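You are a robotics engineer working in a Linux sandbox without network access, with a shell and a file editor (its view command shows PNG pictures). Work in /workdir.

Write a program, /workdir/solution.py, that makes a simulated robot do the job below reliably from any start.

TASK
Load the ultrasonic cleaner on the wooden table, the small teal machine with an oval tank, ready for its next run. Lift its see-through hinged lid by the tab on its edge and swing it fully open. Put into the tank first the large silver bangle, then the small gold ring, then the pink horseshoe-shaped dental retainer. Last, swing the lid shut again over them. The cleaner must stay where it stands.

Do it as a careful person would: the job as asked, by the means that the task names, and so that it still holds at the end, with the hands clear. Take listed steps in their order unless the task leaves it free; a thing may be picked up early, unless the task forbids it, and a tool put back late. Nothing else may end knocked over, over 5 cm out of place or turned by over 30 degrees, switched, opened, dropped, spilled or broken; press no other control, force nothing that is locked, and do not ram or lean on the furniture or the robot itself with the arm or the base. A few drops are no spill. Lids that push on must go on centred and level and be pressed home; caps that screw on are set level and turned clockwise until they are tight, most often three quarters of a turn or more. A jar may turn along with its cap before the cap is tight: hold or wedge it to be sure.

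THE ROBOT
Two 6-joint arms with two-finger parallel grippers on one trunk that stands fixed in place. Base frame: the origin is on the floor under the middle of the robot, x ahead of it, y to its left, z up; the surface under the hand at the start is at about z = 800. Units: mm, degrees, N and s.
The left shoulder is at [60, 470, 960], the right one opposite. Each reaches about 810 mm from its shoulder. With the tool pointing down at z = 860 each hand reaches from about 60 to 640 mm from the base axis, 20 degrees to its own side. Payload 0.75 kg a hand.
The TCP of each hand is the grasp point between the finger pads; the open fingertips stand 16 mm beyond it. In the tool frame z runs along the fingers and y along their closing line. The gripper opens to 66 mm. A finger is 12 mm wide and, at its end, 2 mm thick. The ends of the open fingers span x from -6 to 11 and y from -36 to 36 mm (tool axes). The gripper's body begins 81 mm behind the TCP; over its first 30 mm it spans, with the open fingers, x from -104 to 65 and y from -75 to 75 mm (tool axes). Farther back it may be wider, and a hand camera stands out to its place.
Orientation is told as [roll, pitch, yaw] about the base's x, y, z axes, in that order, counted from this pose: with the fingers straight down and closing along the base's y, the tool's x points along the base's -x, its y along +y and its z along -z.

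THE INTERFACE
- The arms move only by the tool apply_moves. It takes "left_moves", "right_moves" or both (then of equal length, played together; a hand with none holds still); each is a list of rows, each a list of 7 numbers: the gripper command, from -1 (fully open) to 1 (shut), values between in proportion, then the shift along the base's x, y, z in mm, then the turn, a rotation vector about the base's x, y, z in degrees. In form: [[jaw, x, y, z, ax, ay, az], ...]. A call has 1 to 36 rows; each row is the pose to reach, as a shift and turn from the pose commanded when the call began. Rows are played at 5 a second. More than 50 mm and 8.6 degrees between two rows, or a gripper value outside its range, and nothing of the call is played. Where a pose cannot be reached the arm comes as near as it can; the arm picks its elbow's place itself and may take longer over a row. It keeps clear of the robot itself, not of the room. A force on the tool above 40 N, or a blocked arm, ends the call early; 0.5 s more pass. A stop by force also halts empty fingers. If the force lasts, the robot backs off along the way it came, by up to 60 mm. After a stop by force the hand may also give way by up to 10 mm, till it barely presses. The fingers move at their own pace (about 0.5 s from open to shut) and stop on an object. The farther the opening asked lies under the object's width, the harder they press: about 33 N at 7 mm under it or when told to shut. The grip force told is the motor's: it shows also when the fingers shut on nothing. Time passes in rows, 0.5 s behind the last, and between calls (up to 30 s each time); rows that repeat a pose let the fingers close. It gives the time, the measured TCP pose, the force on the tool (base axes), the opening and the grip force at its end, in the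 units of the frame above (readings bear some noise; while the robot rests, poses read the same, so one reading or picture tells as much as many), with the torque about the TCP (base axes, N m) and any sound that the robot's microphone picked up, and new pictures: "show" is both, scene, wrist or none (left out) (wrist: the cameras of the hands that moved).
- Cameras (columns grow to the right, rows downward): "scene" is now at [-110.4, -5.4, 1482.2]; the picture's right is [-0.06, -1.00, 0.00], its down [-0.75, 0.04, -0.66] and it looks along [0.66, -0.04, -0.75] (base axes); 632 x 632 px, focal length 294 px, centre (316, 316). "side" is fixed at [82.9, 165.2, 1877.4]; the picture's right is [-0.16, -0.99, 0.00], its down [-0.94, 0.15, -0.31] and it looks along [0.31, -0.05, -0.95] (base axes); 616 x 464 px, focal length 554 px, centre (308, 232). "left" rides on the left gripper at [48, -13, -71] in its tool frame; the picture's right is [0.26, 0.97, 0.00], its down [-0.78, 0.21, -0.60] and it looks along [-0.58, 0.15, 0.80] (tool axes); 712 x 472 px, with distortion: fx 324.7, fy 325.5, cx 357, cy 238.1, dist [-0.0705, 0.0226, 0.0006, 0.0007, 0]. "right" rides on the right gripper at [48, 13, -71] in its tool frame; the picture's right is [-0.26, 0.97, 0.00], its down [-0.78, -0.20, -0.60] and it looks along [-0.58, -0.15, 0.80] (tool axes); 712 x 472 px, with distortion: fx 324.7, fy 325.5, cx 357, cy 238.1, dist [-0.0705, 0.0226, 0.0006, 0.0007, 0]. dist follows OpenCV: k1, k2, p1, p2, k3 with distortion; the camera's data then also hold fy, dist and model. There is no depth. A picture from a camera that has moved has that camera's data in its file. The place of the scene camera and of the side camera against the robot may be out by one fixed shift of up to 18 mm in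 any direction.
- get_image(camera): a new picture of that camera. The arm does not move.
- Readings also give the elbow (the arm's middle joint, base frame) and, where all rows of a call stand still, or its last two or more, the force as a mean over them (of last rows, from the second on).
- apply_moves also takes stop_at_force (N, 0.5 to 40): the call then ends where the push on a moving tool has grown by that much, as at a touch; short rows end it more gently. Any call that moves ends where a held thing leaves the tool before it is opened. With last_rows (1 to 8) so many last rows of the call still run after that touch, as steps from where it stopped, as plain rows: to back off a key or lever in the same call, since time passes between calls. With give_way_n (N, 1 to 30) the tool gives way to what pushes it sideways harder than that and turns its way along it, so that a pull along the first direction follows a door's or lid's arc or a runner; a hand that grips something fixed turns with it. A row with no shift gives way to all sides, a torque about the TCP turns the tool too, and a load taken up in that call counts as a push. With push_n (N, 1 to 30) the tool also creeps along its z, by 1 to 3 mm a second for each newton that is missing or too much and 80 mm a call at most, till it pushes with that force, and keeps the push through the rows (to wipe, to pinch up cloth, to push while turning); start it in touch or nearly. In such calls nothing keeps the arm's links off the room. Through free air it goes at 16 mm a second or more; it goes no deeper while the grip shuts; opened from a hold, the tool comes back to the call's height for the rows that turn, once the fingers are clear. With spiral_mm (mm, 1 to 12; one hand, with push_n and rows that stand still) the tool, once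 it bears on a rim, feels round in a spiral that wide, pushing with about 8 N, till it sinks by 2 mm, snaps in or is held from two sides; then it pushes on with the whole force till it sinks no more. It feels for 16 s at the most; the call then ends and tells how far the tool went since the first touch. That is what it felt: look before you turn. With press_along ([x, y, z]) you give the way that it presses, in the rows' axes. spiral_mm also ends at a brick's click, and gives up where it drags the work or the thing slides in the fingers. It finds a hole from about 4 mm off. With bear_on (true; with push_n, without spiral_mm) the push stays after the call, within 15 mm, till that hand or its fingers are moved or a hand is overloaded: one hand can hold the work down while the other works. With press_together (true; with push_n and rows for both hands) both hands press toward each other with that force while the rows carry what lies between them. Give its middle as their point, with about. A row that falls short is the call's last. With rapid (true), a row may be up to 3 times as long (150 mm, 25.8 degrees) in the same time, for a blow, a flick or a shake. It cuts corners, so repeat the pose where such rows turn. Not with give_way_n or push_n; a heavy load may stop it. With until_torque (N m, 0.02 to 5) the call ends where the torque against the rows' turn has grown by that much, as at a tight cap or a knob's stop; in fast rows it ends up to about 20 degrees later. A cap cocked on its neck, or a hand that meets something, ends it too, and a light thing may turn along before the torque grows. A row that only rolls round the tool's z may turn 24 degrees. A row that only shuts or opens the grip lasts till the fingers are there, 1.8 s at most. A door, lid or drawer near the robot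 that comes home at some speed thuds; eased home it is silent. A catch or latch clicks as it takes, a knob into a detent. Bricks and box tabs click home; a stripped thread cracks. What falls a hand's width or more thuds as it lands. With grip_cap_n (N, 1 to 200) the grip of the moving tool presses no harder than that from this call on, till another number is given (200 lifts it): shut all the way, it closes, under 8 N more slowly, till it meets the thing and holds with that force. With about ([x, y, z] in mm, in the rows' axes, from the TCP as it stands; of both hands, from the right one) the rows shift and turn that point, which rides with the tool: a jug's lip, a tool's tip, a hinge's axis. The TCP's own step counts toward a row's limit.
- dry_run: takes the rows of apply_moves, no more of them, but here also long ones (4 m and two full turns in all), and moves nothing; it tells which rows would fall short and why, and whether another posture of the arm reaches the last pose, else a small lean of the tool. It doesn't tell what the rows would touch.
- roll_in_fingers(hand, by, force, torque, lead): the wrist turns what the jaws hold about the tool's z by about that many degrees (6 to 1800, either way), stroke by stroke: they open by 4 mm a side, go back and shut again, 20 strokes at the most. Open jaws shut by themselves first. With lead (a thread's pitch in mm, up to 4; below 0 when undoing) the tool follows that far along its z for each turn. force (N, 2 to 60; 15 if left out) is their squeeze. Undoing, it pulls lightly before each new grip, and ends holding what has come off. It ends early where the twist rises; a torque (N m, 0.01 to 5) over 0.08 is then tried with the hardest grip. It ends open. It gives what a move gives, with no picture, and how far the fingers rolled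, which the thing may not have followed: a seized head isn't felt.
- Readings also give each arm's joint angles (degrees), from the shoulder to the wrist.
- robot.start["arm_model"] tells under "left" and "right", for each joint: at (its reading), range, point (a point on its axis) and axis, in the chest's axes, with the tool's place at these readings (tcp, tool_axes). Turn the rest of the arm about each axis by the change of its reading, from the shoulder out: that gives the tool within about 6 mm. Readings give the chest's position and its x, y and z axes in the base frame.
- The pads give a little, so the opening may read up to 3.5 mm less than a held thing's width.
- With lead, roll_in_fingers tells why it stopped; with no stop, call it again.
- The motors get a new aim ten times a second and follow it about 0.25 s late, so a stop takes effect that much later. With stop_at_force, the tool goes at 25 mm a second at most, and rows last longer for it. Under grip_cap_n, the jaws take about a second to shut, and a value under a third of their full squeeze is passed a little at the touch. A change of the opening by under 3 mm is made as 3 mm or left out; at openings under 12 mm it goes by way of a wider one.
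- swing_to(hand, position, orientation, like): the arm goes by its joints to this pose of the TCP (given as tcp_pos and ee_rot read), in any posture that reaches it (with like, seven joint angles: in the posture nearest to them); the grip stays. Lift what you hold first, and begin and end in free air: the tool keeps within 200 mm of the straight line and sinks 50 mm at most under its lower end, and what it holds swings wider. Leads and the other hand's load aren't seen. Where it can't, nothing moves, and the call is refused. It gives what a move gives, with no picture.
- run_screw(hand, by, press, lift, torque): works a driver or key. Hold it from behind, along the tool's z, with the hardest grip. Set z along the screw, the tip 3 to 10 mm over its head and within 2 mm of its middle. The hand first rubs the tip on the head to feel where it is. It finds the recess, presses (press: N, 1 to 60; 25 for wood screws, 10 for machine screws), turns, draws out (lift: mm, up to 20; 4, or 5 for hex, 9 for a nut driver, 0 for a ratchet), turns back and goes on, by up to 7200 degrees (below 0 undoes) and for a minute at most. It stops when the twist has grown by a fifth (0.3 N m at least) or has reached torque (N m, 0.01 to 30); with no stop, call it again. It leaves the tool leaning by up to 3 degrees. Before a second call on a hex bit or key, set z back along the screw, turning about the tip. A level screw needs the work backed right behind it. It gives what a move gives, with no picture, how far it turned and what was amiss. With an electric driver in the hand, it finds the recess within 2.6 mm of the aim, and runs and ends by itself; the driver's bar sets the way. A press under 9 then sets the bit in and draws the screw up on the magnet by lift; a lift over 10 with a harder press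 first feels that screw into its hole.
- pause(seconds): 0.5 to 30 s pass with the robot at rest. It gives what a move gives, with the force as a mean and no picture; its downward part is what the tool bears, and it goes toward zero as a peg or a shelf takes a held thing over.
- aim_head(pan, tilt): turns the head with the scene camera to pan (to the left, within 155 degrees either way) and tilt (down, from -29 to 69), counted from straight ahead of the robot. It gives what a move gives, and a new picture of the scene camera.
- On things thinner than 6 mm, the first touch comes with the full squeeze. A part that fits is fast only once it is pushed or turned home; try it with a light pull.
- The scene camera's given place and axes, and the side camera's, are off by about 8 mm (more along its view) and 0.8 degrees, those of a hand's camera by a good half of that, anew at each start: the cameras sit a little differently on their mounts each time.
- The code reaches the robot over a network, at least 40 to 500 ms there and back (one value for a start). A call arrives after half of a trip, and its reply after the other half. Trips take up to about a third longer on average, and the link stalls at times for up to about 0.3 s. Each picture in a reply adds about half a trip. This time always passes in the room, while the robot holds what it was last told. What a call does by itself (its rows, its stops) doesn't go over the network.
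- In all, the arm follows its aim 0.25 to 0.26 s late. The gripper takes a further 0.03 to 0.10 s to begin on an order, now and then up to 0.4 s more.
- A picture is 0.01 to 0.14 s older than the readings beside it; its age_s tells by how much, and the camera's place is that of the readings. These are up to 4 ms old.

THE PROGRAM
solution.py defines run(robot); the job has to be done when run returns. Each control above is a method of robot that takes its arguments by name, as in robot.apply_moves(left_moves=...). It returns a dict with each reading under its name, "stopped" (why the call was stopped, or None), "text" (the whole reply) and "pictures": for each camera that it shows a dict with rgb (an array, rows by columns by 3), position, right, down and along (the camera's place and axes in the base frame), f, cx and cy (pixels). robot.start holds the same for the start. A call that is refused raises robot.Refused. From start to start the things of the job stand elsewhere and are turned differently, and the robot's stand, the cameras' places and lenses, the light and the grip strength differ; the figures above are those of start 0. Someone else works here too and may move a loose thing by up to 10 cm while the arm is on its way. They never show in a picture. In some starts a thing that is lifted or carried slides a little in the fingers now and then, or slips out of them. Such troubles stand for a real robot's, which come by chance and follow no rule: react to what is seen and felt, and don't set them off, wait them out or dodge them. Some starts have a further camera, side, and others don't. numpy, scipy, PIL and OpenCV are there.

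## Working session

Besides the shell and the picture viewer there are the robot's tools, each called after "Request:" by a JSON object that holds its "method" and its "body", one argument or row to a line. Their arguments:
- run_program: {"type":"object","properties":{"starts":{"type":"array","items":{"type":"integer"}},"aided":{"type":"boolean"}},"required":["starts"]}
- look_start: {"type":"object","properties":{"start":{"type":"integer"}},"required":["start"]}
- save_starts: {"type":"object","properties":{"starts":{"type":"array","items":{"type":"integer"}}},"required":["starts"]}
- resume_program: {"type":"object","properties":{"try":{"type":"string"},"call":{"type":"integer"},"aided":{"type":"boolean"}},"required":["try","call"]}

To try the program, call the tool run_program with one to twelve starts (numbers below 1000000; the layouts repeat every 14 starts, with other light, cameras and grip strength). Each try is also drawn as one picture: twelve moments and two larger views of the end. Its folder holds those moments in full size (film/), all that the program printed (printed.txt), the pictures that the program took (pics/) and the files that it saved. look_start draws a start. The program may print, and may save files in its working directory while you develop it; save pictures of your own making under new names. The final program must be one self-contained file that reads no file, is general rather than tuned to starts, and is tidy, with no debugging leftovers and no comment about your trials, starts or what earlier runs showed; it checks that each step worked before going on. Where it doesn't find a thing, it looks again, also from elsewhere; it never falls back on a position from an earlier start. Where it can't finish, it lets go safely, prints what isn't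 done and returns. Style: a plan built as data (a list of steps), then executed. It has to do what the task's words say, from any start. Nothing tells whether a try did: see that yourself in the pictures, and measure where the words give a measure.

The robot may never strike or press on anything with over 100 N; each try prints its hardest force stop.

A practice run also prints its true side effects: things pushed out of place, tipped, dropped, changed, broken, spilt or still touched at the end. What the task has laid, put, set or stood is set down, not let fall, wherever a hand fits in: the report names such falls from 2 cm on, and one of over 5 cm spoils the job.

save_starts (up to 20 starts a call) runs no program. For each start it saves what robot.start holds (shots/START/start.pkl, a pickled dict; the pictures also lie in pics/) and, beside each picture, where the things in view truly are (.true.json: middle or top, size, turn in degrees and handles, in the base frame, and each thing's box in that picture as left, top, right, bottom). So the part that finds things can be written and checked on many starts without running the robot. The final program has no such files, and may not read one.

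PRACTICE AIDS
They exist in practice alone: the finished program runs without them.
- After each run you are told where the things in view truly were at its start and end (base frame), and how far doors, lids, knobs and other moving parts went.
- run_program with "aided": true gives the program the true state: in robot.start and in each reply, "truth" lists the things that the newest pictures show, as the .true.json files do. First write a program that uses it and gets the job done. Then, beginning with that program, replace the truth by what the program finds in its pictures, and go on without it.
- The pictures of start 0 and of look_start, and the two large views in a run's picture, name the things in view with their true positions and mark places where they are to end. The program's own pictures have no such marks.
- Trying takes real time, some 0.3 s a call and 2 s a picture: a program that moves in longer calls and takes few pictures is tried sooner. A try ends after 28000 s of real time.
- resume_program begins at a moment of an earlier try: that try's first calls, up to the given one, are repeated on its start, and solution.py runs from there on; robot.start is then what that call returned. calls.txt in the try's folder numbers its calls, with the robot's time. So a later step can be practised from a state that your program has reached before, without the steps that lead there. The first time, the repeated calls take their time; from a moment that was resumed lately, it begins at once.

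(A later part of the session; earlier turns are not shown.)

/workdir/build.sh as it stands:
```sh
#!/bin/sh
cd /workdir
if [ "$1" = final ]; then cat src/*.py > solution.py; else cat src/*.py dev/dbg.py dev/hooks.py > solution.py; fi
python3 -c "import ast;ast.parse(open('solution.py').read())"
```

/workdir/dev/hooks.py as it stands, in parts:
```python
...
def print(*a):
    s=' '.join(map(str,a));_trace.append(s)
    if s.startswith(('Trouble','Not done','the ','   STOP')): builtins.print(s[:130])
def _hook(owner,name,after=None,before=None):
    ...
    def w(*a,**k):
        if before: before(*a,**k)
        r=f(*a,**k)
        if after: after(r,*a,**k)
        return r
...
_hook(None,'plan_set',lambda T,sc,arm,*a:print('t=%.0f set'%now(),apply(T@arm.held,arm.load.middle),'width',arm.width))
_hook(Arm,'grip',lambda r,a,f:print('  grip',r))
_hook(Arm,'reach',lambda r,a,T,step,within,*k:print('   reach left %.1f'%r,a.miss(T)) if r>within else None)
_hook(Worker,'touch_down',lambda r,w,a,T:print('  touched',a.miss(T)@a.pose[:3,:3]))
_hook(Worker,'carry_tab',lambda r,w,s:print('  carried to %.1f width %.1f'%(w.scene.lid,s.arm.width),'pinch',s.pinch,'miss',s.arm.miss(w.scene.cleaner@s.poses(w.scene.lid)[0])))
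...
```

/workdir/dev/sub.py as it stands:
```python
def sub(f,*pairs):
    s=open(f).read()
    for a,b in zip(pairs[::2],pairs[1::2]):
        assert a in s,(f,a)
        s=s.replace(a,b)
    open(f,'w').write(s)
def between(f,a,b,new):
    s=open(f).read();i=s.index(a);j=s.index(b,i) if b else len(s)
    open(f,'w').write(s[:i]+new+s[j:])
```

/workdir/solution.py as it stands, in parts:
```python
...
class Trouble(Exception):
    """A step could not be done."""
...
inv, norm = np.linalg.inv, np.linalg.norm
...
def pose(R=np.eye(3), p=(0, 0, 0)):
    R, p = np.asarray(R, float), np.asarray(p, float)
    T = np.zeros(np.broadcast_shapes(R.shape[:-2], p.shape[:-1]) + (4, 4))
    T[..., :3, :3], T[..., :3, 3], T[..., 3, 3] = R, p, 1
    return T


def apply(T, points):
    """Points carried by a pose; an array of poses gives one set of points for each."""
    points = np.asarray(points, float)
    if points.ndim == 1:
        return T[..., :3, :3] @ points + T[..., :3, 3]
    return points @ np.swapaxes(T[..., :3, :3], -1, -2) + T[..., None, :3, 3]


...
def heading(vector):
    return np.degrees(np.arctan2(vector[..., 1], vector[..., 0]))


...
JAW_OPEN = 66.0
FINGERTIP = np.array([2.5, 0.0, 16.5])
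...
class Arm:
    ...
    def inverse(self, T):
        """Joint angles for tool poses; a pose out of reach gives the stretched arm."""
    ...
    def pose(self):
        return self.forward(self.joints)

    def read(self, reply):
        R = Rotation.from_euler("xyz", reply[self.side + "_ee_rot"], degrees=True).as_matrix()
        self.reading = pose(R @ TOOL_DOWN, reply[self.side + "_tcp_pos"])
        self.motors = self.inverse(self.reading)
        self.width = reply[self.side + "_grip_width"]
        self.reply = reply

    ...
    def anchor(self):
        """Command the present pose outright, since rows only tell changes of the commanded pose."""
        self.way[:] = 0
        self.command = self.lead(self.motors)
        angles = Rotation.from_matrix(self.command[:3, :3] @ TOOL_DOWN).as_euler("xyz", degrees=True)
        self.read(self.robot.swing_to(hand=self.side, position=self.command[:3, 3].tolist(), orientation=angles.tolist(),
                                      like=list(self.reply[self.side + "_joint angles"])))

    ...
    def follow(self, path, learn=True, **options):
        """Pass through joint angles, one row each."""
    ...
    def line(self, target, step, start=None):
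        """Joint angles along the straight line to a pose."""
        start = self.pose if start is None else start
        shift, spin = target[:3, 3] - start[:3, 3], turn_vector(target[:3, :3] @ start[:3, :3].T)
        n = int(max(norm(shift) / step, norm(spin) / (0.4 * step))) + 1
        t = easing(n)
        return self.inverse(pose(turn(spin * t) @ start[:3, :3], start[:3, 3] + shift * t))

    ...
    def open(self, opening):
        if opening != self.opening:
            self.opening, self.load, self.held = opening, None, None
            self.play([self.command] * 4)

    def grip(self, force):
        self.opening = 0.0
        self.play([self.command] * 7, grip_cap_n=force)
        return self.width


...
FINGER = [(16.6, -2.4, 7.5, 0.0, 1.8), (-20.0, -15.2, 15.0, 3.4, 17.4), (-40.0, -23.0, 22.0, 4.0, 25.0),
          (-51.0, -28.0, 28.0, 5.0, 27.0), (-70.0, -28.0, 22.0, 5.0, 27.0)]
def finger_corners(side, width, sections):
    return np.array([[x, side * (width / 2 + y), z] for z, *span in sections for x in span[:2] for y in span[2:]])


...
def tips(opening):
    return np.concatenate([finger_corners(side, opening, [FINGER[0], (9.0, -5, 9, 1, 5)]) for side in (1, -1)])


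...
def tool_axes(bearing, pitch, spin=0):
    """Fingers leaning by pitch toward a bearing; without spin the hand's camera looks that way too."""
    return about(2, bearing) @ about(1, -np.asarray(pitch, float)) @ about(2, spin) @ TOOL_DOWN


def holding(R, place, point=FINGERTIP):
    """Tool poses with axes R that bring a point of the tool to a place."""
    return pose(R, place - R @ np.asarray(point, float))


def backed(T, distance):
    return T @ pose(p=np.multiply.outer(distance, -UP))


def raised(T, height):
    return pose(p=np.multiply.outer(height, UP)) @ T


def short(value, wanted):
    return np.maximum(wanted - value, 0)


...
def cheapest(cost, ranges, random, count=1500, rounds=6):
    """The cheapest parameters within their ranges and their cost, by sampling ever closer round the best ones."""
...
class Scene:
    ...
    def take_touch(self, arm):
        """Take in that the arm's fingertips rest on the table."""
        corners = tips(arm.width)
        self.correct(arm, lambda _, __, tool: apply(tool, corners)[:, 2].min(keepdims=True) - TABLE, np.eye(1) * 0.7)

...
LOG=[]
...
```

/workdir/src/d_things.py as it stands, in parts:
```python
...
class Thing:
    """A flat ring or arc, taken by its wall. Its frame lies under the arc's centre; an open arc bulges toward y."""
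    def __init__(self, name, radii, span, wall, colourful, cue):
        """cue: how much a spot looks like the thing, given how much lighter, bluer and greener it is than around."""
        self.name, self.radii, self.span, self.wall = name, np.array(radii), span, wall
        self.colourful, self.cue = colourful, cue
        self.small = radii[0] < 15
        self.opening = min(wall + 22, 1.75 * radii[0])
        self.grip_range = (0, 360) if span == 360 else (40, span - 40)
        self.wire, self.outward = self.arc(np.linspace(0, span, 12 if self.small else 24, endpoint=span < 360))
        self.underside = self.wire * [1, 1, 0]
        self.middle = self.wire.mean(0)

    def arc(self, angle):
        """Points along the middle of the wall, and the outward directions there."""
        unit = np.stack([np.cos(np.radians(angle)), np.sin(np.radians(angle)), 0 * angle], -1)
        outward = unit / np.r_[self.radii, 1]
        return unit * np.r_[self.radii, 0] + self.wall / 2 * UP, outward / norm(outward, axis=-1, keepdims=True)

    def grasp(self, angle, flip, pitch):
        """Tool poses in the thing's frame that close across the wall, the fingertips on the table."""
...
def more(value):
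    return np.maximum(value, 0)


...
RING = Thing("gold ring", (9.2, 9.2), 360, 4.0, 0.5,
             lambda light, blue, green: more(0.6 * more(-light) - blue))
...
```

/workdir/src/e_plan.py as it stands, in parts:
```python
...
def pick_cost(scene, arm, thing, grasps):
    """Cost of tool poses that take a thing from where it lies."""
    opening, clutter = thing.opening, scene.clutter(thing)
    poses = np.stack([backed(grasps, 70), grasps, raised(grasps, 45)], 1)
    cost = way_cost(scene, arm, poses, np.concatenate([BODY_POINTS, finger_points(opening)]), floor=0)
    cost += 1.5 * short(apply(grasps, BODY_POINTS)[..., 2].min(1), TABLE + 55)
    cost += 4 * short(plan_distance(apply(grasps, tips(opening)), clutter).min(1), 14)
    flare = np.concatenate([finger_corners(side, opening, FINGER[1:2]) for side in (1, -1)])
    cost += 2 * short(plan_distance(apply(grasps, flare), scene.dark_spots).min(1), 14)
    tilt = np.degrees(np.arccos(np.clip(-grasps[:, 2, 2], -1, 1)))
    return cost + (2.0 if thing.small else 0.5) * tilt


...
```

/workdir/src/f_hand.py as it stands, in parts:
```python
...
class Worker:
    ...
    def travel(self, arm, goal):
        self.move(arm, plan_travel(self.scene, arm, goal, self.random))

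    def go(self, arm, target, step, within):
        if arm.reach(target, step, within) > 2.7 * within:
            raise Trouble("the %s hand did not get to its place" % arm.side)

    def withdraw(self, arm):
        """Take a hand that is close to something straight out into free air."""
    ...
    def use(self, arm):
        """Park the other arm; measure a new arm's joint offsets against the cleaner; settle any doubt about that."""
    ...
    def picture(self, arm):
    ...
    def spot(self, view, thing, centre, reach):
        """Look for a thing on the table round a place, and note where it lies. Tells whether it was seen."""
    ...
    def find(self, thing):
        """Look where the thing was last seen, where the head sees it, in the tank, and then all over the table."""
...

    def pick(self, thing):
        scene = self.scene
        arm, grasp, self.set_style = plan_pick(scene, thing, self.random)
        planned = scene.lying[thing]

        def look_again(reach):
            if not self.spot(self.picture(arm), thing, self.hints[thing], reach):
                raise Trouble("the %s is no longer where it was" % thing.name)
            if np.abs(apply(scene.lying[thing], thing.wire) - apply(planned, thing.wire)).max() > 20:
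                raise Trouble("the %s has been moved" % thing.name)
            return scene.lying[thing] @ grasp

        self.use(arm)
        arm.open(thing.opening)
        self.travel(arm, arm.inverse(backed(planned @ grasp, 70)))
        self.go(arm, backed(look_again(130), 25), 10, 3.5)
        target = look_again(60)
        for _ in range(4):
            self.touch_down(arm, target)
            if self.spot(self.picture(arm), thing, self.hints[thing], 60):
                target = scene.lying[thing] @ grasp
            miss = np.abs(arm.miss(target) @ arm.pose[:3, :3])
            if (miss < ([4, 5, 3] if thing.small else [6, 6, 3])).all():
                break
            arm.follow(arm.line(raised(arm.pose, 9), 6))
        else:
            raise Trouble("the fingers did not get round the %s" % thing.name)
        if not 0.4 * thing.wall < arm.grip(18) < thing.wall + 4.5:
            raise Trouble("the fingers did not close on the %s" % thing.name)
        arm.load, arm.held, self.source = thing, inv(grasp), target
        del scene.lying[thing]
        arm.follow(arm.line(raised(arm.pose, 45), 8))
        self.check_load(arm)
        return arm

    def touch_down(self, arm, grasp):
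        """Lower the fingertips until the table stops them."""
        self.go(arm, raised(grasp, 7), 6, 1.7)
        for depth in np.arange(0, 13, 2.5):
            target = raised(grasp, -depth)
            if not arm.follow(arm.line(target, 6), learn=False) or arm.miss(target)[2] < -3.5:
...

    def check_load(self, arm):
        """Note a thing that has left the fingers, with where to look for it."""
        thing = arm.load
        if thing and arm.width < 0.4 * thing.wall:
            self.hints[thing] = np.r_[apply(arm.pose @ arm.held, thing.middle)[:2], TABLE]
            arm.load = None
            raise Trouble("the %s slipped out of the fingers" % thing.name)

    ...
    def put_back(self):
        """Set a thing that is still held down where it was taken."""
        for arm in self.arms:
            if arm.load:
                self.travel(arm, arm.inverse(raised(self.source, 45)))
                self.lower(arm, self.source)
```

View /workdir/v/a.png

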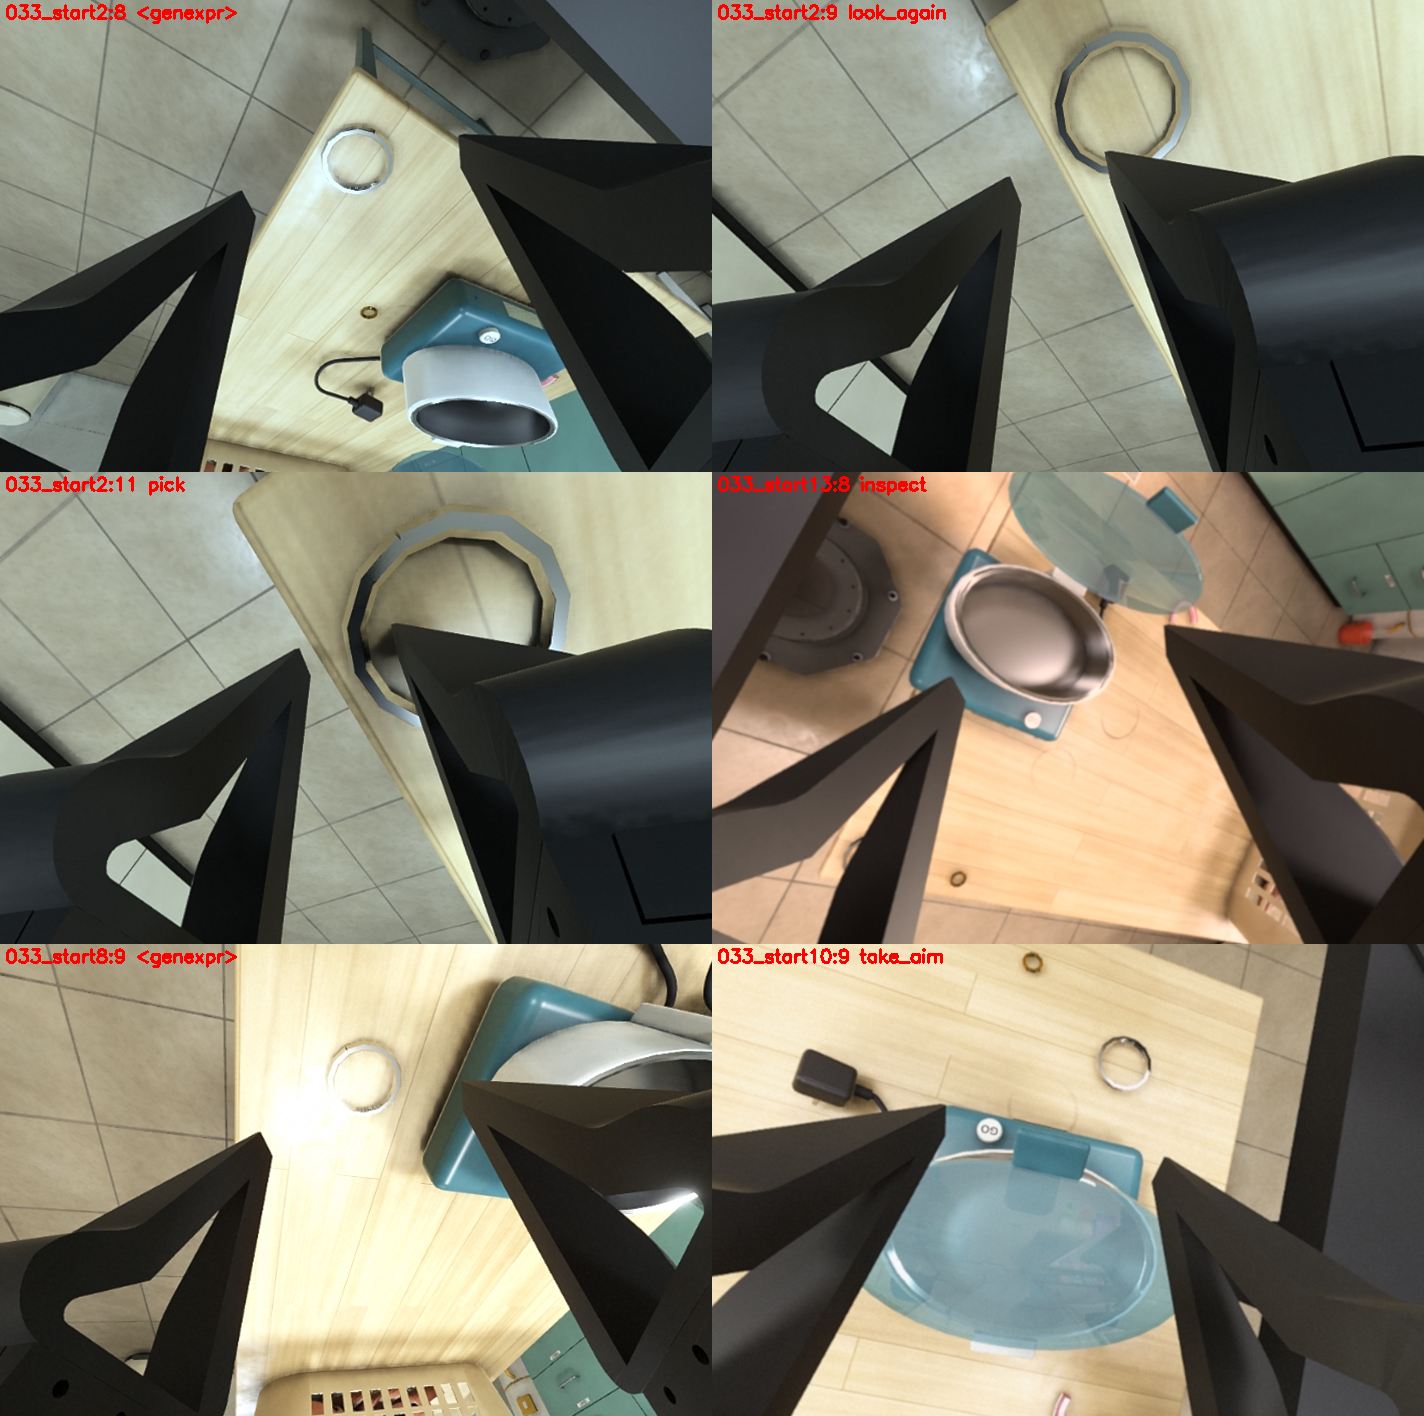

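```bash
cd /workdir && cat > /tmp/ed.py <<'EOF'
exec(open('dev/sub.py').read())
between('src/f_hand.py','    def pick(self, thing):','    def check_load(self, arm):','''    def pick(self, thing):
        scene = self.scene
        arm, grasp, self.set_style = plan_pick(scene, thing, self.random)
        planned = scene.lying[thing]

        def look_again(reach):
            if not self.spot(self.picture(arm), thing, self.hints[thing], reach):
                raise Trouble("the %s is no longer where it was" % thing.name)
            if np.abs(apply(scene.lying[thing], thing.wire) - apply(planned, thing.wire)).max() > 20:
                raise Trouble("the %s has been moved" % thing.name)
            return scene.lying[thing] @ grasp

        self.use(arm)
        arm.open(thing.opening)
        self.travel(arm, arm.inverse(backed(planned @ grasp, 70)))
        self.go(arm, backed(look_again(130), 25), 10, 3.5)
        target = look_again(60)
        for too_high in (2.5, 4.0, 8.0, 12.0):
            on_table = self.touch_down(arm, target) < too_high
            if on_table:
                scene.take_touch(arm)
            if self.spot(self.picture(arm), thing, self.hints[thing], 60):
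                target = scene.lying[thing] @ grasp
            miss = np.abs(arm.miss(target) @ arm.pose[:3, :3])
            if on_table and (miss < ([3.5, 4.5, 4] if thing.small else [6, 6, 5])).all():
                break
            arm.follow(arm.line(raised(arm.pose, 12), 6))
        else:
            raise Trouble("the fingers did not get round the %s" % thing.name)
        if not 0.4 * thing.wall < arm.grip(20) < thing.wall + 4.5:
            raise Trouble("the fingers did not close on the %s" % thing.name)
        arm.load, arm.held, self.source = thing, inv(grasp), target
        del scene.lying[thing]
        arm.follow(arm.line(raised(arm.pose, 45), 8))
        self.check_load(arm)
        return arm

    def touch_down(self, arm, grasp):
        """Lower the fingertips in steps until they sink no more. Gives how far above the pose they rest."""
        self.go(arm, raised(grasp, 8), 6, 1.7)
        heights = [np.inf, np.inf]
        for depth in np.arange(-4, 20, 2.5):
            moved = arm.follow(arm.inverse(raised(grasp, -depth)), learn=False)
            heights.append(-arm.miss(grasp)[2])
            if not moved or (heights[-1] + depth > 4 and heights[-3] - heights[-1] < 2):
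                return heights[-1]
        raise Trouble("the table was not felt")

''')
sub('src/e_plan.py','''    tilt = np.degrees(np.arccos(np.clip(-grasps[:, 2, 2], -1, 1)))
    return cost + (2.0 if thing.small else 0.5) * tilt
''','''    toward_edge = norm((apply(grasps, tips(opening)) - scene.cleaner[:3, 3])[..., :2], axis=-1).max(1)
    cost += 0.5 * short(norm((apply(scene.lying[thing], thing.middle) - scene.cleaner[:3, 3])[:2]), toward_edge)
    tilt = np.degrees(np.arccos(np.clip(-grasps[:, 2, 2], -1, 1)))
    return cost + 0.5 * tilt + 6 * short(tilt, thing.least_tilt)
''')
sub('src/d_things.py','''        self.small = radii[0] < 15
''','''        self.small = radii[0] < 15
        self.least_tilt = 30 * self.small
''')
sub('dev/hooks.py',"_hook(Worker,'touch_down',lambda r,w,a,T:print('  touched',a.miss(T)@a.pose[:3,:3]))",
"""_hs=[]
_hook(Arm,'follow',lambda r,a,*x,**k:_hs.append(apply(a.pose,FINGERTIP)) if k.get('learn') is False else None)
def _td(r,w,a,T):
    print('  touched %.1f'%r,a.miss(T)@a.pose[:3,:3],'heights',np.array(_hs)[:,2]-apply(T,FINGERTIP)[2]);_hs.clear()
_hook(Worker,'touch_down',_td)""")
EOF
python3 /tmp/ed.py && cat > dev/e10.py <<'EOF'

EXP=dict(pitch=30.,off=3.3)
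_grasp=Thing.grasp
def _g(self,angle,flip,pitch):
    pitch=0*np.asarray(pitch)+EXP['pitch']
    place,outward=self.arc(angle)
    R=tool_axes(heading(outward)+np.where(flip>0,90,-90),pitch)
    T=holding(R,place)@pose(p=np.multiply.outer(np.sign(pitch)*EXP['off']/np.cos(np.radians(pitch)),[-1,0,0]))
    return raised(T,-apply(T,finger_corners(1,0,FINGER[:1]))[...,2].min(-1))
Thing.grasp=_g
def plan_pick(scene,thing,random):
    place=scene.lying[thing];arm=scene.arms[1]
    x,c=cheapest(lambda x:pick_cost(scene,arm,thing,place@thing.grasp(x[0],x[1],0*x[0])),[(0,360),(-1,1)],random,300,4)
    print('cost',c)
    if c>150: raise Trouble('dear')
    return arm,thing.grasp(x[0],x[1],0.),None
RING.least_tilt=0
def ringz(arm):
    t={x['name']:x for x in arm.reply['truth']}.get('gold ring')
    return None if t is None else (t['centre'][2],t.get('tilt'))
def cycle(w,thing,pitch,off):
    EXP.update(pitch=pitch,off=off)
    if thing not in w.scene.lying: w.find(thing)
    n0=len(LOG)
    try: arm=w.pick(thing)
    except Trouble as t:
        builtins.print('p%d o%.1f'%(pitch,off),t);w.scene.lying.pop(thing,None)
        arm=w.arms[1]
        if arm.opening==0: arm.open(16)
        w.withdraw(arm);arm.open(JAW_OPEN);return
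    n1=len(LOG)-n0-2
    w.picture(arm);robot=w.robot;out=['p%d o%.1f'%(pitch,off),'#%d'%(len(LOG)-1),'touches %d'%n1,[s for s in _trace if s.startswith('  grip')][-1],'w%.1f'%arm.width]
    S=(1.,2,3,2,1,0,1,2,3,2,1,0,1,2,3,2,1,0)
    for k in range(3):
        r=robot.apply_moves(**{arm.side+'_moves':[list(map(float,[1,-20*s,-20*s*arm.sign,30*s,3*s,3*s,0])) for s in S]})
        wd=r[arm.side+'_grip_width'];out.append('%.1f'%wd)
        if r['stopped'] or wd<1.5: out.append(str(r['stopped'])[:30]);break
    arm.read(r);arm.anchor()
    try:
        w.check_load(arm);w.put_back()
    except Trouble as t: out.append(str(t))
    arm.follow(arm.line(backed(arm.pose,70),8))
    ok=w.spot(w.picture(arm),thing,w.hints[thing],100)
    out+=['seen' if ok else 'NOT SEEN',str(ringz(arm))]
    builtins.print(' '.join(out))
    if not ok: arm.open(JAW_OPEN)
PLAN=[PLAN[0]]+[('cycle',cycle,(RING,p,o),1) for _ in range(2) for p,o in ((32,3.3),(-32,3.3),(22,1.8),(-22,1.8))]
EOF
./build.sh && cat dev/e10.py >> solution.py && grep -n "least_tilt" solution.py
```

```text
807:        self.least_tilt = 30 * self.small
1044:    return cost + 0.5 * tilt + 6 * short(tilt, thing.least_tilt)
1708:RING.least_tilt=0
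```

Request:
{"method": "run_program", "body": {
  "starts": [1,8,9],
  "aided": true
}}

```text
start 1: the program ran to its end; ended at 463 s after 213 calls; force stops 0; side effects: none; picture: runs/034_start1/film.png
truly, at the start (base frame, mm): ultrasonic cleaner lid middle [511.0, -34.0, 914.0], turned to -0.0 degrees (shut 0.0, open 100.0); silver bangle middle [311.0, -177.0, 803.0], turned 178.0 degrees; ultrasonic cleaner middle [498.0, -34.0, 855.0], turned -90.0 degrees; gold ring middle [373.0, -177.0, 802.0], turned 90.0 degrees; dental retainer middle [347.0, 196.0, 805.0], turned -60.0 degrees; ultrasonic start button middle [433.0, -79.0, 859.0], slid to -0.0 (shut 0.0, open 4.0)
truly, at the end (base frame, mm): ultrasonic cleaner lid middle [511.0, -34.0, 914.0], turned to -0.0 degrees (shut 0.0, open 100.0); silver bangle middle [311.0, -177.0, 803.0], turned 178.0 degrees; ultrasonic cleaner middle [498.0, -34.0, 855.0], turned -90.0 degrees; gold ring middle [379.0, -175.0, 802.0], turned 102.0 degrees; dental retainer middle [347.0, 196.0, 805.0], turned -60.0 degrees; ultrasonic start button middle [433.0, -79.0, 859.0], slid to -0.0 (shut 0.0, open 4.0); ultrasonic cleaner cord middle [642.0, -111.0, 813.0]; ultrasonic cleaner plug middle [660.0, -20.0, 821.0], turned 0.0 degrees
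truly, parts that move: ultrasonic cleaner lid turns from 0 (shut) to 100 (open) degrees: -0 at the start, -0 to -0 on the way, -0 at the end; ultrasonic start button slides from 0 (shut) to 4 (open) mm: -0 at the start, -0 to -0 on the way, -0 at the end
p32 o3.3 #7 touches 1   grip 4.0 w4.0 3.7 3.7 3.7 seen (802.0, 0)
p-32 o3.3 #12 touches 1   grip 4.0 w3.3 3.3 3.3 3.3 seen (802.0, 0)
p22 o1.8 #17 touches 1   grip 4.0 w4.0 3.7 3.7 3.7 seen (802.0, 0)
p-22 o1.8 #22 touches 1   grip 4.6 w4.2 4.2 4.0 4.0 seen (802.0, 0)
p32 o3.3 #27 touches 1   grip 4.2 w4.2 4.0 4.0 4.0 seen (802.0, 0)
p-32 o3.3 #32 touches 1   grip 3.5 w3.5 3.3 3.3 3.3 seen (802.0, 0)
p22 o1.8 #37 touches 1   grip 4.0 w4.0 3.5 3.5 3.5 seen (802.0, 0)
p-22 o1.8 #42 touches 1   grip 4.6 w3.3 3.3 3.3 3.3 seen (802.0, 0)

start 8: the program ran to its end; ended at 481 s after 233 calls; force stops 1, the hardest at 40 N; side effects: none; picture: runs/034_start8/film.png
truly, at the start (base frame, mm): ultrasonic cleaner lid middle [473.0, 20.0, 914.0], turned to -0.0 degrees (shut 0.0, open 100.0); silver bangle middle [493.0, -149.0, 803.0], turned -139.0 degrees; ultrasonic cleaner middle [486.0, 19.0, 855.0], turned 88.0 degrees; gold ring middle [584.0, -231.0, 802.0], turned 45.0 degrees; dental retainer middle [367.0, 203.0, 805.0], turned -9.0 degrees; ultrasonic cleaner cord middle [367.0, 50.0, 824.0]; ultrasonic cleaner plug middle [389.0, 132.0, 821.0], turned 0.0 degrees; ultrasonic start button middle [553.0, 62.0, 859.0], slid to -0.0 (shut 0.0, open 4.0)
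truly, at the end (base frame, mm): ultrasonic cleaner lid middle [473.0, 20.0, 914.0], turned to -0.0 degrees (shut 0.0, open 100.0); silver bangle middle [493.0, -149.0, 803.0], turned -139.0 degrees; ultrasonic cleaner middle [486.0, 19.0, 855.0], turned 88.0 degrees; gold ring middle [571.0, -234.0, 802.0], turned -19.0 degrees; dental retainer middle [367.0, 203.0, 805.0], turned -9.0 degrees; ultrasonic start button middle [553.0, 62.0, 859.0], slid to -0.0 (shut 0.0, open 4.0); ultrasonic cleaner cord middle [367.0, 50.0, 824.0]; ultrasonic cleaner plug middle [389.0, 132.0, 821.0], turned 0.0 degrees
truly, parts that move: ultrasonic cleaner lid turns from 0 (shut) to 100 (open) degrees: -0 at the start, -0 to -0 on the way, -0 at the end; ultrasonic start button slides from 0 (shut) to 4 (open) mm: -0 at the start, -0 to -0 on the way, -0 at the end
p32 o3.3 #9 touches 1   grip 3.9 w3.5 3.5 3.2 3.2 seen (802.0, 0)
p-32 o3.3 #14 touches 1   grip 3.2 w3.5 3.2 3.2 3.2 seen (802.0, 0)
   STOP stopped in row 1 (right hand): the force on the tool passed its limit at 40 N (the readings are from after the stop); the 
p22 o1.8 #19 touches 1   grip 4.1 w3.9 3.9 3.9 3.9 seen (802.0, 0)
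p-22 o1.8 #24 touches 1   grip 4.1 w4.1 3.9 3.9 3.9 seen (802.0, 0)
p32 o3.3 #29 touches 1   grip 4.1 w4.1 3.9 3.9 3.9 seen (802.0, 0)
p-32 o3.3 #34 touches 1   grip 3.9 w3.5 3.2 3.2 3.2 seen (802.0, 0)
p22 o1.8 #39 touches 1   grip 3.9 w3.9 3.9 3.9 3.9 seen (802.0, 0)
p-22 o1.8 #44 touches 1   grip 4.6 w4.4 4.1 3.9 3.9 seen (802.0, 0)

start 9: the program ran to its end; ended at 510 s after 235 calls; force stops 0; side effects: none; picture: runs/034_start9/film.png
truly, at the start (base frame, mm): ultrasonic cleaner lid middle [391.0, 108.0, 915.0], turned to -0.0 degrees (shut 0.0, open 100.0); silver bangle middle [370.0, -189.0, 803.0], turned -120.0 degrees; ultrasonic cleaner middle [392.0, 96.0, 856.0], turned 1.0 degrees; gold ring middle [576.0, -116.0, 802.0], turned 82.0 degrees; dental retainer middle [398.0, 239.0, 805.0], turned -56.0 degrees; ultrasonic start button middle [438.0, 32.0, 859.0], slid to -0.0 (shut 0.0, open 4.0); ultrasonic cleaner plug middle [471.0, 240.0, 821.0], turned 0.0 degrees; ultrasonic cleaner cord middle [473.0, 157.0, 812.0]
truly, at the end (base frame, mm): ultrasonic cleaner lid middle [391.0, 108.0, 915.0], turned to -0.0 degrees (shut 0.0, open 100.0); silver bangle middle [370.0, -189.0, 803.0], turned -120.0 degrees; ultrasonic cleaner middle [392.0, 96.0, 856.0], turned 1.0 degrees; gold ring middle [562.0, -121.0, 802.0], turned 49.0 degrees; dental retainer middle [398.0, 239.0, 805.0], turned -56.0 degrees; ultrasonic start button middle [438.0, 32.0, 859.0], slid to -0.0 (shut 0.0, open 4.0); ultrasonic cleaner cord middle [473.0, 157.0, 812.0]; ultrasonic cleaner plug middle [471.0, 240.0, 821.0], turned 0.0 degrees
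truly, parts that move: ultrasonic cleaner lid turns from 0 (shut) to 100 (open) degrees: -0 at the start, -0 to -0 on the way, -0 at the end; ultrasonic start button slides from 0 (shut) to 4 (open) mm: -0 at the start, -0 to -0 on the way, -0 at the end
p32 o3.3 #9 touches 1   grip 4.2 w4.2 4.2 4.2 3.8 seen (802.0, 0)
p-32 o3.3 #14 touches 1   grip 3.4 w3.4 3.4 3.4 3.4 seen (802.0, 0)
p22 o1.8 #19 touches 1   grip 4.6 w3.0 3.0 3.0 3.0 seen (802.0, 0)
p-22 o1.8 #24 touches 1   grip 3.8 w3.8 3.8 3.8 3.8 seen (802.0, 0)
p32 o3.3 #29 touches 1   grip 4.2 w4.2 3.8 3.8 3.8 seen (802.0, 0)
p-32 o3.3 #34 touches 1   grip 4.2 w4.2 4.2 4.2 4.2 seen (802.0, 0)
p22 o1.8 #39 touches 1   grip 4.2 w4.2 4.2 4.2 3.8 seen (802.0, 0)
p-22 o1.8 #44 touches 1   grip 3.8 w3.8 3.8 3.8 3.8 seen (802.0, 0)
```

```bash
cd /workdir && grep -h -E "touched|STOP|reach left" runs/034_start*/trace.txt | cut -c1-260; grep -n -B8 -A6 STOP runs/034_start8/trace.txt | cut -c1-300; grep -n -i -B6 -A4 "stop" runs/034_start8/calls.txt | cut -c1-220 | head -40
```

```text
  touched 1.3 [ 0.9 -0.7  1. ] heights [3.6 1.4 1.3 1.3]
  touched -1.3 [ 0.6 -0.1 -1.1] heights [ 3.7  1.4 -1.2 -1.2 -1.3]
  touched 0.6 [ 0.7 -0.2  0.4] heights [4.2 0.8 0.7 0.6]
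  touched -0.7 [ 0.4  0.7 -0.6] heights [ 4.4  2.7 -0.3 -0.5 -0.7]
  touched 0.8 [ 1.  -0.7  0.3] heights [3.7 0.9 0.8 0.8]
  touched -0.7 [ 1.   1.  -0.2] heights [ 4.3  1.7 -0.7 -0.6 -0.7]
  touched 0.5 [0.2 0.1 0.4] heights [4.8 2.9 0.6 0.5 0.5]
  touched -0.4 [ 0.4  0.2 -0.2] heights [ 3.9  1.  -0.4 -0.4 -0.4]
  touched 2.1 [1.8 0.1 1.4] heights [4.1 2.2 2.2 2.1]
  touched -0.3 [-1.4  0.2 -1.2] heights [ 4.9  1.7  0.1 -0.3 -0.3]
  touched 0.3 [ 0.9  0.2 -0. ] heights [4.4 2.  0.4 0.2 0.3]
   STOP stopped in row 1 (right hand): the force on the tool passed its limit at 40 N (the readings are from after the stop); the commanded pose is now the measured one time_s: 193.6 left_tcp_pos: [311.4, 480.5, 1167.7] left_ee_rot: [3.1, -6.9, 0.1] left_wrist
  touched -0.5 [-1.6 -0.1 -1.2] heights [ 3.7  2.3 -0.1 -0.4 -0.5]
  touched 1.0 [ 1.7 -0.3  0.1] heights [4.8 3.3 1.2 1.  1. ]
  touched -0.7 [-0.6  1.1 -1.3] heights [ 4.4  2.  -0.5 -0.6 -0.7]
  touched 0.6 [1.3 1.4 0.1] heights [4.7 2.4 0.6 0.6]
  touched -0.4 [-0.3 -0.6 -0.6] heights [ 4.4  1.4 -0.3 -0.5 -0.4]
  touched 0.2 [ 0.8  0.7 -0.2] heights [3.2 2.3 0.5 0.3 0.2]
  touched -1.0 [-1.3 -1.6 -2. ] heights [ 4.2  2.9  2.6 -0.8 -0.9 -1. ]
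  touched 0.4 [ 1.4  1.7 -0.2] heights [4.9 2.2 0.9 0.4 0.4]
  touched -0.1 [-1.4 -0.7 -0.7] heights [ 1.6  0.1  0.7 -0.2 -0.1]
  touched 0.6 [0.8 0.6 0.2] heights [1.9 1.9 0.7 0.6]
  touched -0.5 [-0.8 -0.4 -1.1] heights [ 4.   1.5 -0.6 -0.5 -0.5]
  touched 0.5 [1.2 0.2 0.1] heights [3.6 1.1 0.6 0.5]
  touched -0.5 [-0.   0.6 -0.5] heights [ 1.8  0.5 -0.4 -0.6 -0.5]
32-  lowered [-0.2 -0.6 -1.2]
33-  #15 find gold ring reach 100 score 0.79 at [ 580.8 -230.9  800. ] yaw 0 ('err', array([-1.2,  0.1]))
34-Done: cycle
35-cost 12.971032859281136
36-  #16 find gold ring reach 130 score 0.88 at [ 583.1 -231.2  800. ] yaw 0 ('err', array([ 1.1, -0.2]))
37-  #17 find gold ring reach 60 score 0.73 at [ 582.1 -231.6  800. ] yaw 0 ('err', array([ 0.1, -0.6]))
38-  touched 0.3 [ 0.9  0.2 -0. ] heights [4.4 2.  0.4 0.2 0.3]
39-  #18 find gold ring reach 60 score 0.52 at [ 581.1 -232.6  800. ] yaw 0 ('err', array([-0.9, -1.6]))
40:   STOP stopped in row 1 (right hand): the force on the tool passed its limit at 40 N (the readings are from after the stop); the commanded pose is now the measured one time_s: 193.6 left_tcp_pos: [311.4, 480.5, 1167.7] left_ee_rot: [3.1, -6.9, 0.1] left_wrist_force: [1.0, 0.7, 0.0] left_mean for
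41-  grip 4.1
42-  release width 3.9
43-  lowered [-0.2 -1.4 -2.5]
44-  #20 find gold ring reach 100 score 0.82 at [ 578.1 -234.   800. ] yaw 0 ('err', array([1.1, 0. ]))
45-Done: cycle
46-cost 13.287475343660303
```

```bash
cd /workdir && awk 'NR>=88 && NR<=104' runs/034_start8/calls.txt | cut -c1-260; ls runs/034_start8
```

```text
88 193.6 s apply_moves
89 194.6 s swing_to
90 196.7 s apply_moves
91 197.6 s apply_moves
92 202.1 s apply_moves
93 206.4 s apply_moves
94 210.8 s apply_moves
95 211.8 s swing_to
96 212.9 s apply_moves
97 215.3 s apply_moves
98 216.2 s apply_moves
99 218.6 s apply_moves
100 221.3 s apply_moves
101 222.2 s apply_moves
102 224.0 s apply_moves
103 226.8 s apply_moves
104 229.7 s apply_moves
calls.txt
film
film.png
log.pkl
pics
printed.txt
solution.py
trace.txt
```

```bash
cd /workdir && awk 'NR>=82 && NR<=89' runs/034_start8/calls.txt; cat > /tmp/ed.py <<'EOF'
exec(open('dev/sub.py').read())
sub('dev/hooks.py',"_hs.append(apply(a.pose,FINGERTIP))","_hs.append(np.r_[apply(a.pose,FINGERTIP),a.reply[a.side+'_wrist_force']])",
"-apply(T,FINGERTIP)[2]);_hs.clear()","-apply(T,FINGERTIP)[2],'fz',np.array(_hs)[:,5],'f',_hs[-1][3:]);_hs.clear()",
"lambda r,a,f:print('  grip',r))","lambda r,a,f:print('  grip',r,a.reply[a.side+'_wrist_force'],a.reply[a.side+'_gripper_force']))")
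EOF
python3 /tmp/ed.py; sed -i 's/for _ in range(2) for p,o in .*/for p,o in ((22,1.8),(-22,1.8),(27,2.5))]/; s/for k in range(3):$/for k in range(1):/' dev/e10.py; ./build.sh && cat dev/e10.py >> solution.py; tail -3 solution.py
```

```text
82 187.6 s apply_moves
83 188.5 s apply_moves
84 189.4 s apply_moves
85 190.4 s apply_moves
86 191.3 s apply_moves
87 192.2 s apply_moves
88 193.6 s apply_moves
89 194.6 s swing_to
    builtins.print(' '.join(out))
    if not ok: arm.open(JAW_OPEN)
PLAN=[PLAN[0]]+[('cycle',cycle,(RING,p,o),1) for p,o in ((22,1.8),(-22,1.8),(27,2.5))]
```

Request:
{"method": "run_program", "body": {
  "starts": [8,13],
  "aided": true
}}

```text
start 8: the program ran to its end; ended at 197 s after 93 calls; force stops 0; side effects: none; picture: runs/035_start8/film.png
truly, at the start (base frame, mm): ultrasonic cleaner lid middle [473.0, 20.0, 914.0], turned to -0.0 degrees (shut 0.0, open 100.0); silver bangle middle [493.0, -149.0, 803.0], turned -139.0 degrees; ultrasonic cleaner middle [486.0, 19.0, 855.0], turned 88.0 degrees; gold ring middle [584.0, -231.0, 802.0], turned 45.0 degrees; dental retainer middle [367.0, 203.0, 805.0], turned -9.0 degrees; ultrasonic cleaner cord middle [367.0, 50.0, 824.0]; ultrasonic cleaner plug middle [389.0, 132.0, 821.0], turned 0.0 degrees; ultrasonic start button middle [553.0, 62.0, 859.0], slid to -0.0 (shut 0.0, open 4.0)
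truly, at the end (base frame, mm): ultrasonic cleaner lid middle [473.0, 20.0, 914.0], turned to -0.0 degrees (shut 0.0, open 100.0); silver bangle middle [493.0, -149.0, 803.0], turned -139.0 degrees; ultrasonic cleaner middle [486.0, 19.0, 855.0], turned 88.0 degrees; gold ring middle [581.0, -234.0, 802.0], turned 42.0 degrees; dental retainer middle [367.0, 203.0, 805.0], turned -9.0 degrees; ultrasonic start button middle [553.0, 62.0, 859.0], slid to -0.0 (shut 0.0, open 4.0); ultrasonic cleaner cord middle [367.0, 50.0, 824.0]; ultrasonic cleaner plug middle [389.0, 132.0, 821.0], turned 0.0 degrees
truly, parts that move: ultrasonic cleaner lid turns from 0 (shut) to 100 (open) degrees: -0 at the start, -0 to -0 on the way, -0 at the end; ultrasonic start button slides from 0 (shut) to 4 (open) mm: -0 at the start, -0 to -0 on the way, -0 at the end
p22 o1.8 #9 touches 1   grip 3.9 [3.8, 0.6, 11.5] 20.1 w3.9 3.7 seen (802.0, 0)
p-22 o1.8 #14 touches 1   grip 4.4 [-7.1, -4.7, 6.7] 20.0 w3.9 3.7 seen (802.0, 0)
p27 o2.5 #19 touches 1   grip 4.1 [-1.9, -3.1, 8.8] 20.4 w4.1 3.9 seen (802.0, 0)

start 13: the program ran to its end; ended at 218 s after 90 calls; force stops 1, the hardest at 40 N; side effects: none; picture: runs/035_start13/film.png
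truly, at the start (base frame, mm): ultrasonic cleaner lid middle [396.0, 44.0, 915.0], turned to -0.0 degrees (shut 0.0, open 100.0); silver bangle middle [365.0, -262.0, 803.0], turned -19.0 degrees; ultrasonic cleaner middle [397.0, 32.0, 856.0], turned 3.0 degrees; gold ring middle [477.0, -269.0, 802.0], turned 52.0 degrees; dental retainer middle [620.0, 234.0, 805.0], turned 30.0 degrees; ultrasonic start button middle [446.0, -30.0, 859.0], slid to -0.0 (shut 0.0, open 4.0); ultrasonic cleaner plug middle [473.0, 178.0, 821.0], turned 1.0 degrees; ultrasonic cleaner cord middle [475.0, 95.0, 812.0]
truly, at the end (base frame, mm): ultrasonic cleaner lid middle [396.0, 44.0, 915.0], turned to -0.0 degrees (shut 0.0, open 100.0); silver bangle middle [365.0, -262.0, 803.0], turned -19.0 degrees; ultrasonic cleaner middle [397.0, 32.0, 856.0], turned 3.0 degrees; gold ring middle [470.0, -267.0, 802.0], turned 38.0 degrees; dental retainer middle [620.0, 234.0, 805.0], turned 30.0 degrees; ultrasonic start button middle [446.0, -30.0, 859.0], slid to -0.0 (shut 0.0, open 4.0); ultrasonic cleaner cord middle [475.0, 95.0, 812.0]; ultrasonic cleaner plug middle [473.0, 178.0, 821.0], turned 1.0 degrees
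truly, parts that move: ultrasonic cleaner lid turns from 0 (shut) to 100 (open) degrees: -0 at the start, -0 to -0 on the way, -0 at the end; ultrasonic start button slides from 0 (shut) to 4 (open) mm: -0 at the start, -0 to -0 on the way, -0 at the end
p22 o1.8 #9 touches 1   grip 4.8 [-4.3, -3.0, 12.1] 19.7 w3.0 3.0 seen (802.0, 0)
p-22 o1.8 #14 touches 1   grip 4.8 [-15.0, -7.1, 11.9] 20.2 w3.7 3.7 seen (802.0, 0)
   STOP stopped in row 1 (right hand): the force on the tool passed its limit at 40 N (the readings are from after the stop); the 
p27 o2.5 #19 touches 1   grip 8.3 [0.6, 0.8, -2.0] 0.0 w3.2 3.2 seen (802.0, 0)
```

```bash
cd /workdir && grep -h -E "touched|STOP|grip" runs/035_start*/trace.txt | cut -c1-260
```

```text
  touched 1.7 [0.9 0.2 1.4] heights [4.2 1.8 1.7 1.7] fz [ 5.1  5.6 10.8 15.6] f [-4.6 -2.4 15.6]
  grip 4.8 [-4.3, -3.0, 12.1] 19.7
  touched 0.3 [ 0.3 -0.2  0.4] heights [4.7 1.9 0.4 0.4 0.3] fz [ 4.5  5.2  8.5 11.1 15.1] f [ 5.2  0.5 15.1]
  grip 4.8 [-15.0, -7.1, 11.9] 20.2
  touched 0.0 [-0.8 -0.1  0.4] heights [2.7 1.  0.2 0.1 0. ] fz [ 5.9  5.4 11.6 16.9 21.2] f [-10.3  -1.1  21.2]
   STOP stopped in row 1 (right hand): the force on the tool passed its limit at 40 N (the readings are from after the stop); the commanded pose is now the measured one time_s: 194.7 left_tcp_pos: [307.0, 473.6, 1168.5] left_ee_rot: [0.7, -5.0, -0.3] left_wris
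  grip 8.3 [0.6, 0.8, -2.0] 0.0
  touched 2.4 [2.4 0.6 1.6] heights [5.2 3.  2.3 2.4] fz [ 5.   2.4  6.8 10.5] f [ 3.5  0.7 10.5]
  grip 3.9 [3.8, 0.6, 11.5] 20.1
  touched -0.4 [-0.9  0.7 -0.8] heights [ 6.8  2.9 -0.3 -0.4 -0.4] fz [3.8 3.6 5.6 4.7 8.6] f [-9.7 -6.3  8.6]
  grip 4.4 [-7.1, -4.7, 6.7] 20.0
  touched 0.5 [ 1.  -1.   0.1] heights [4.1 1.9 0.8 0.5] fz [ 5.6  2.8  5.3 11.9] f [ 0.4  0.2 11.9]
  grip 4.1 [-1.9, -3.1, 8.8] 20.4
```

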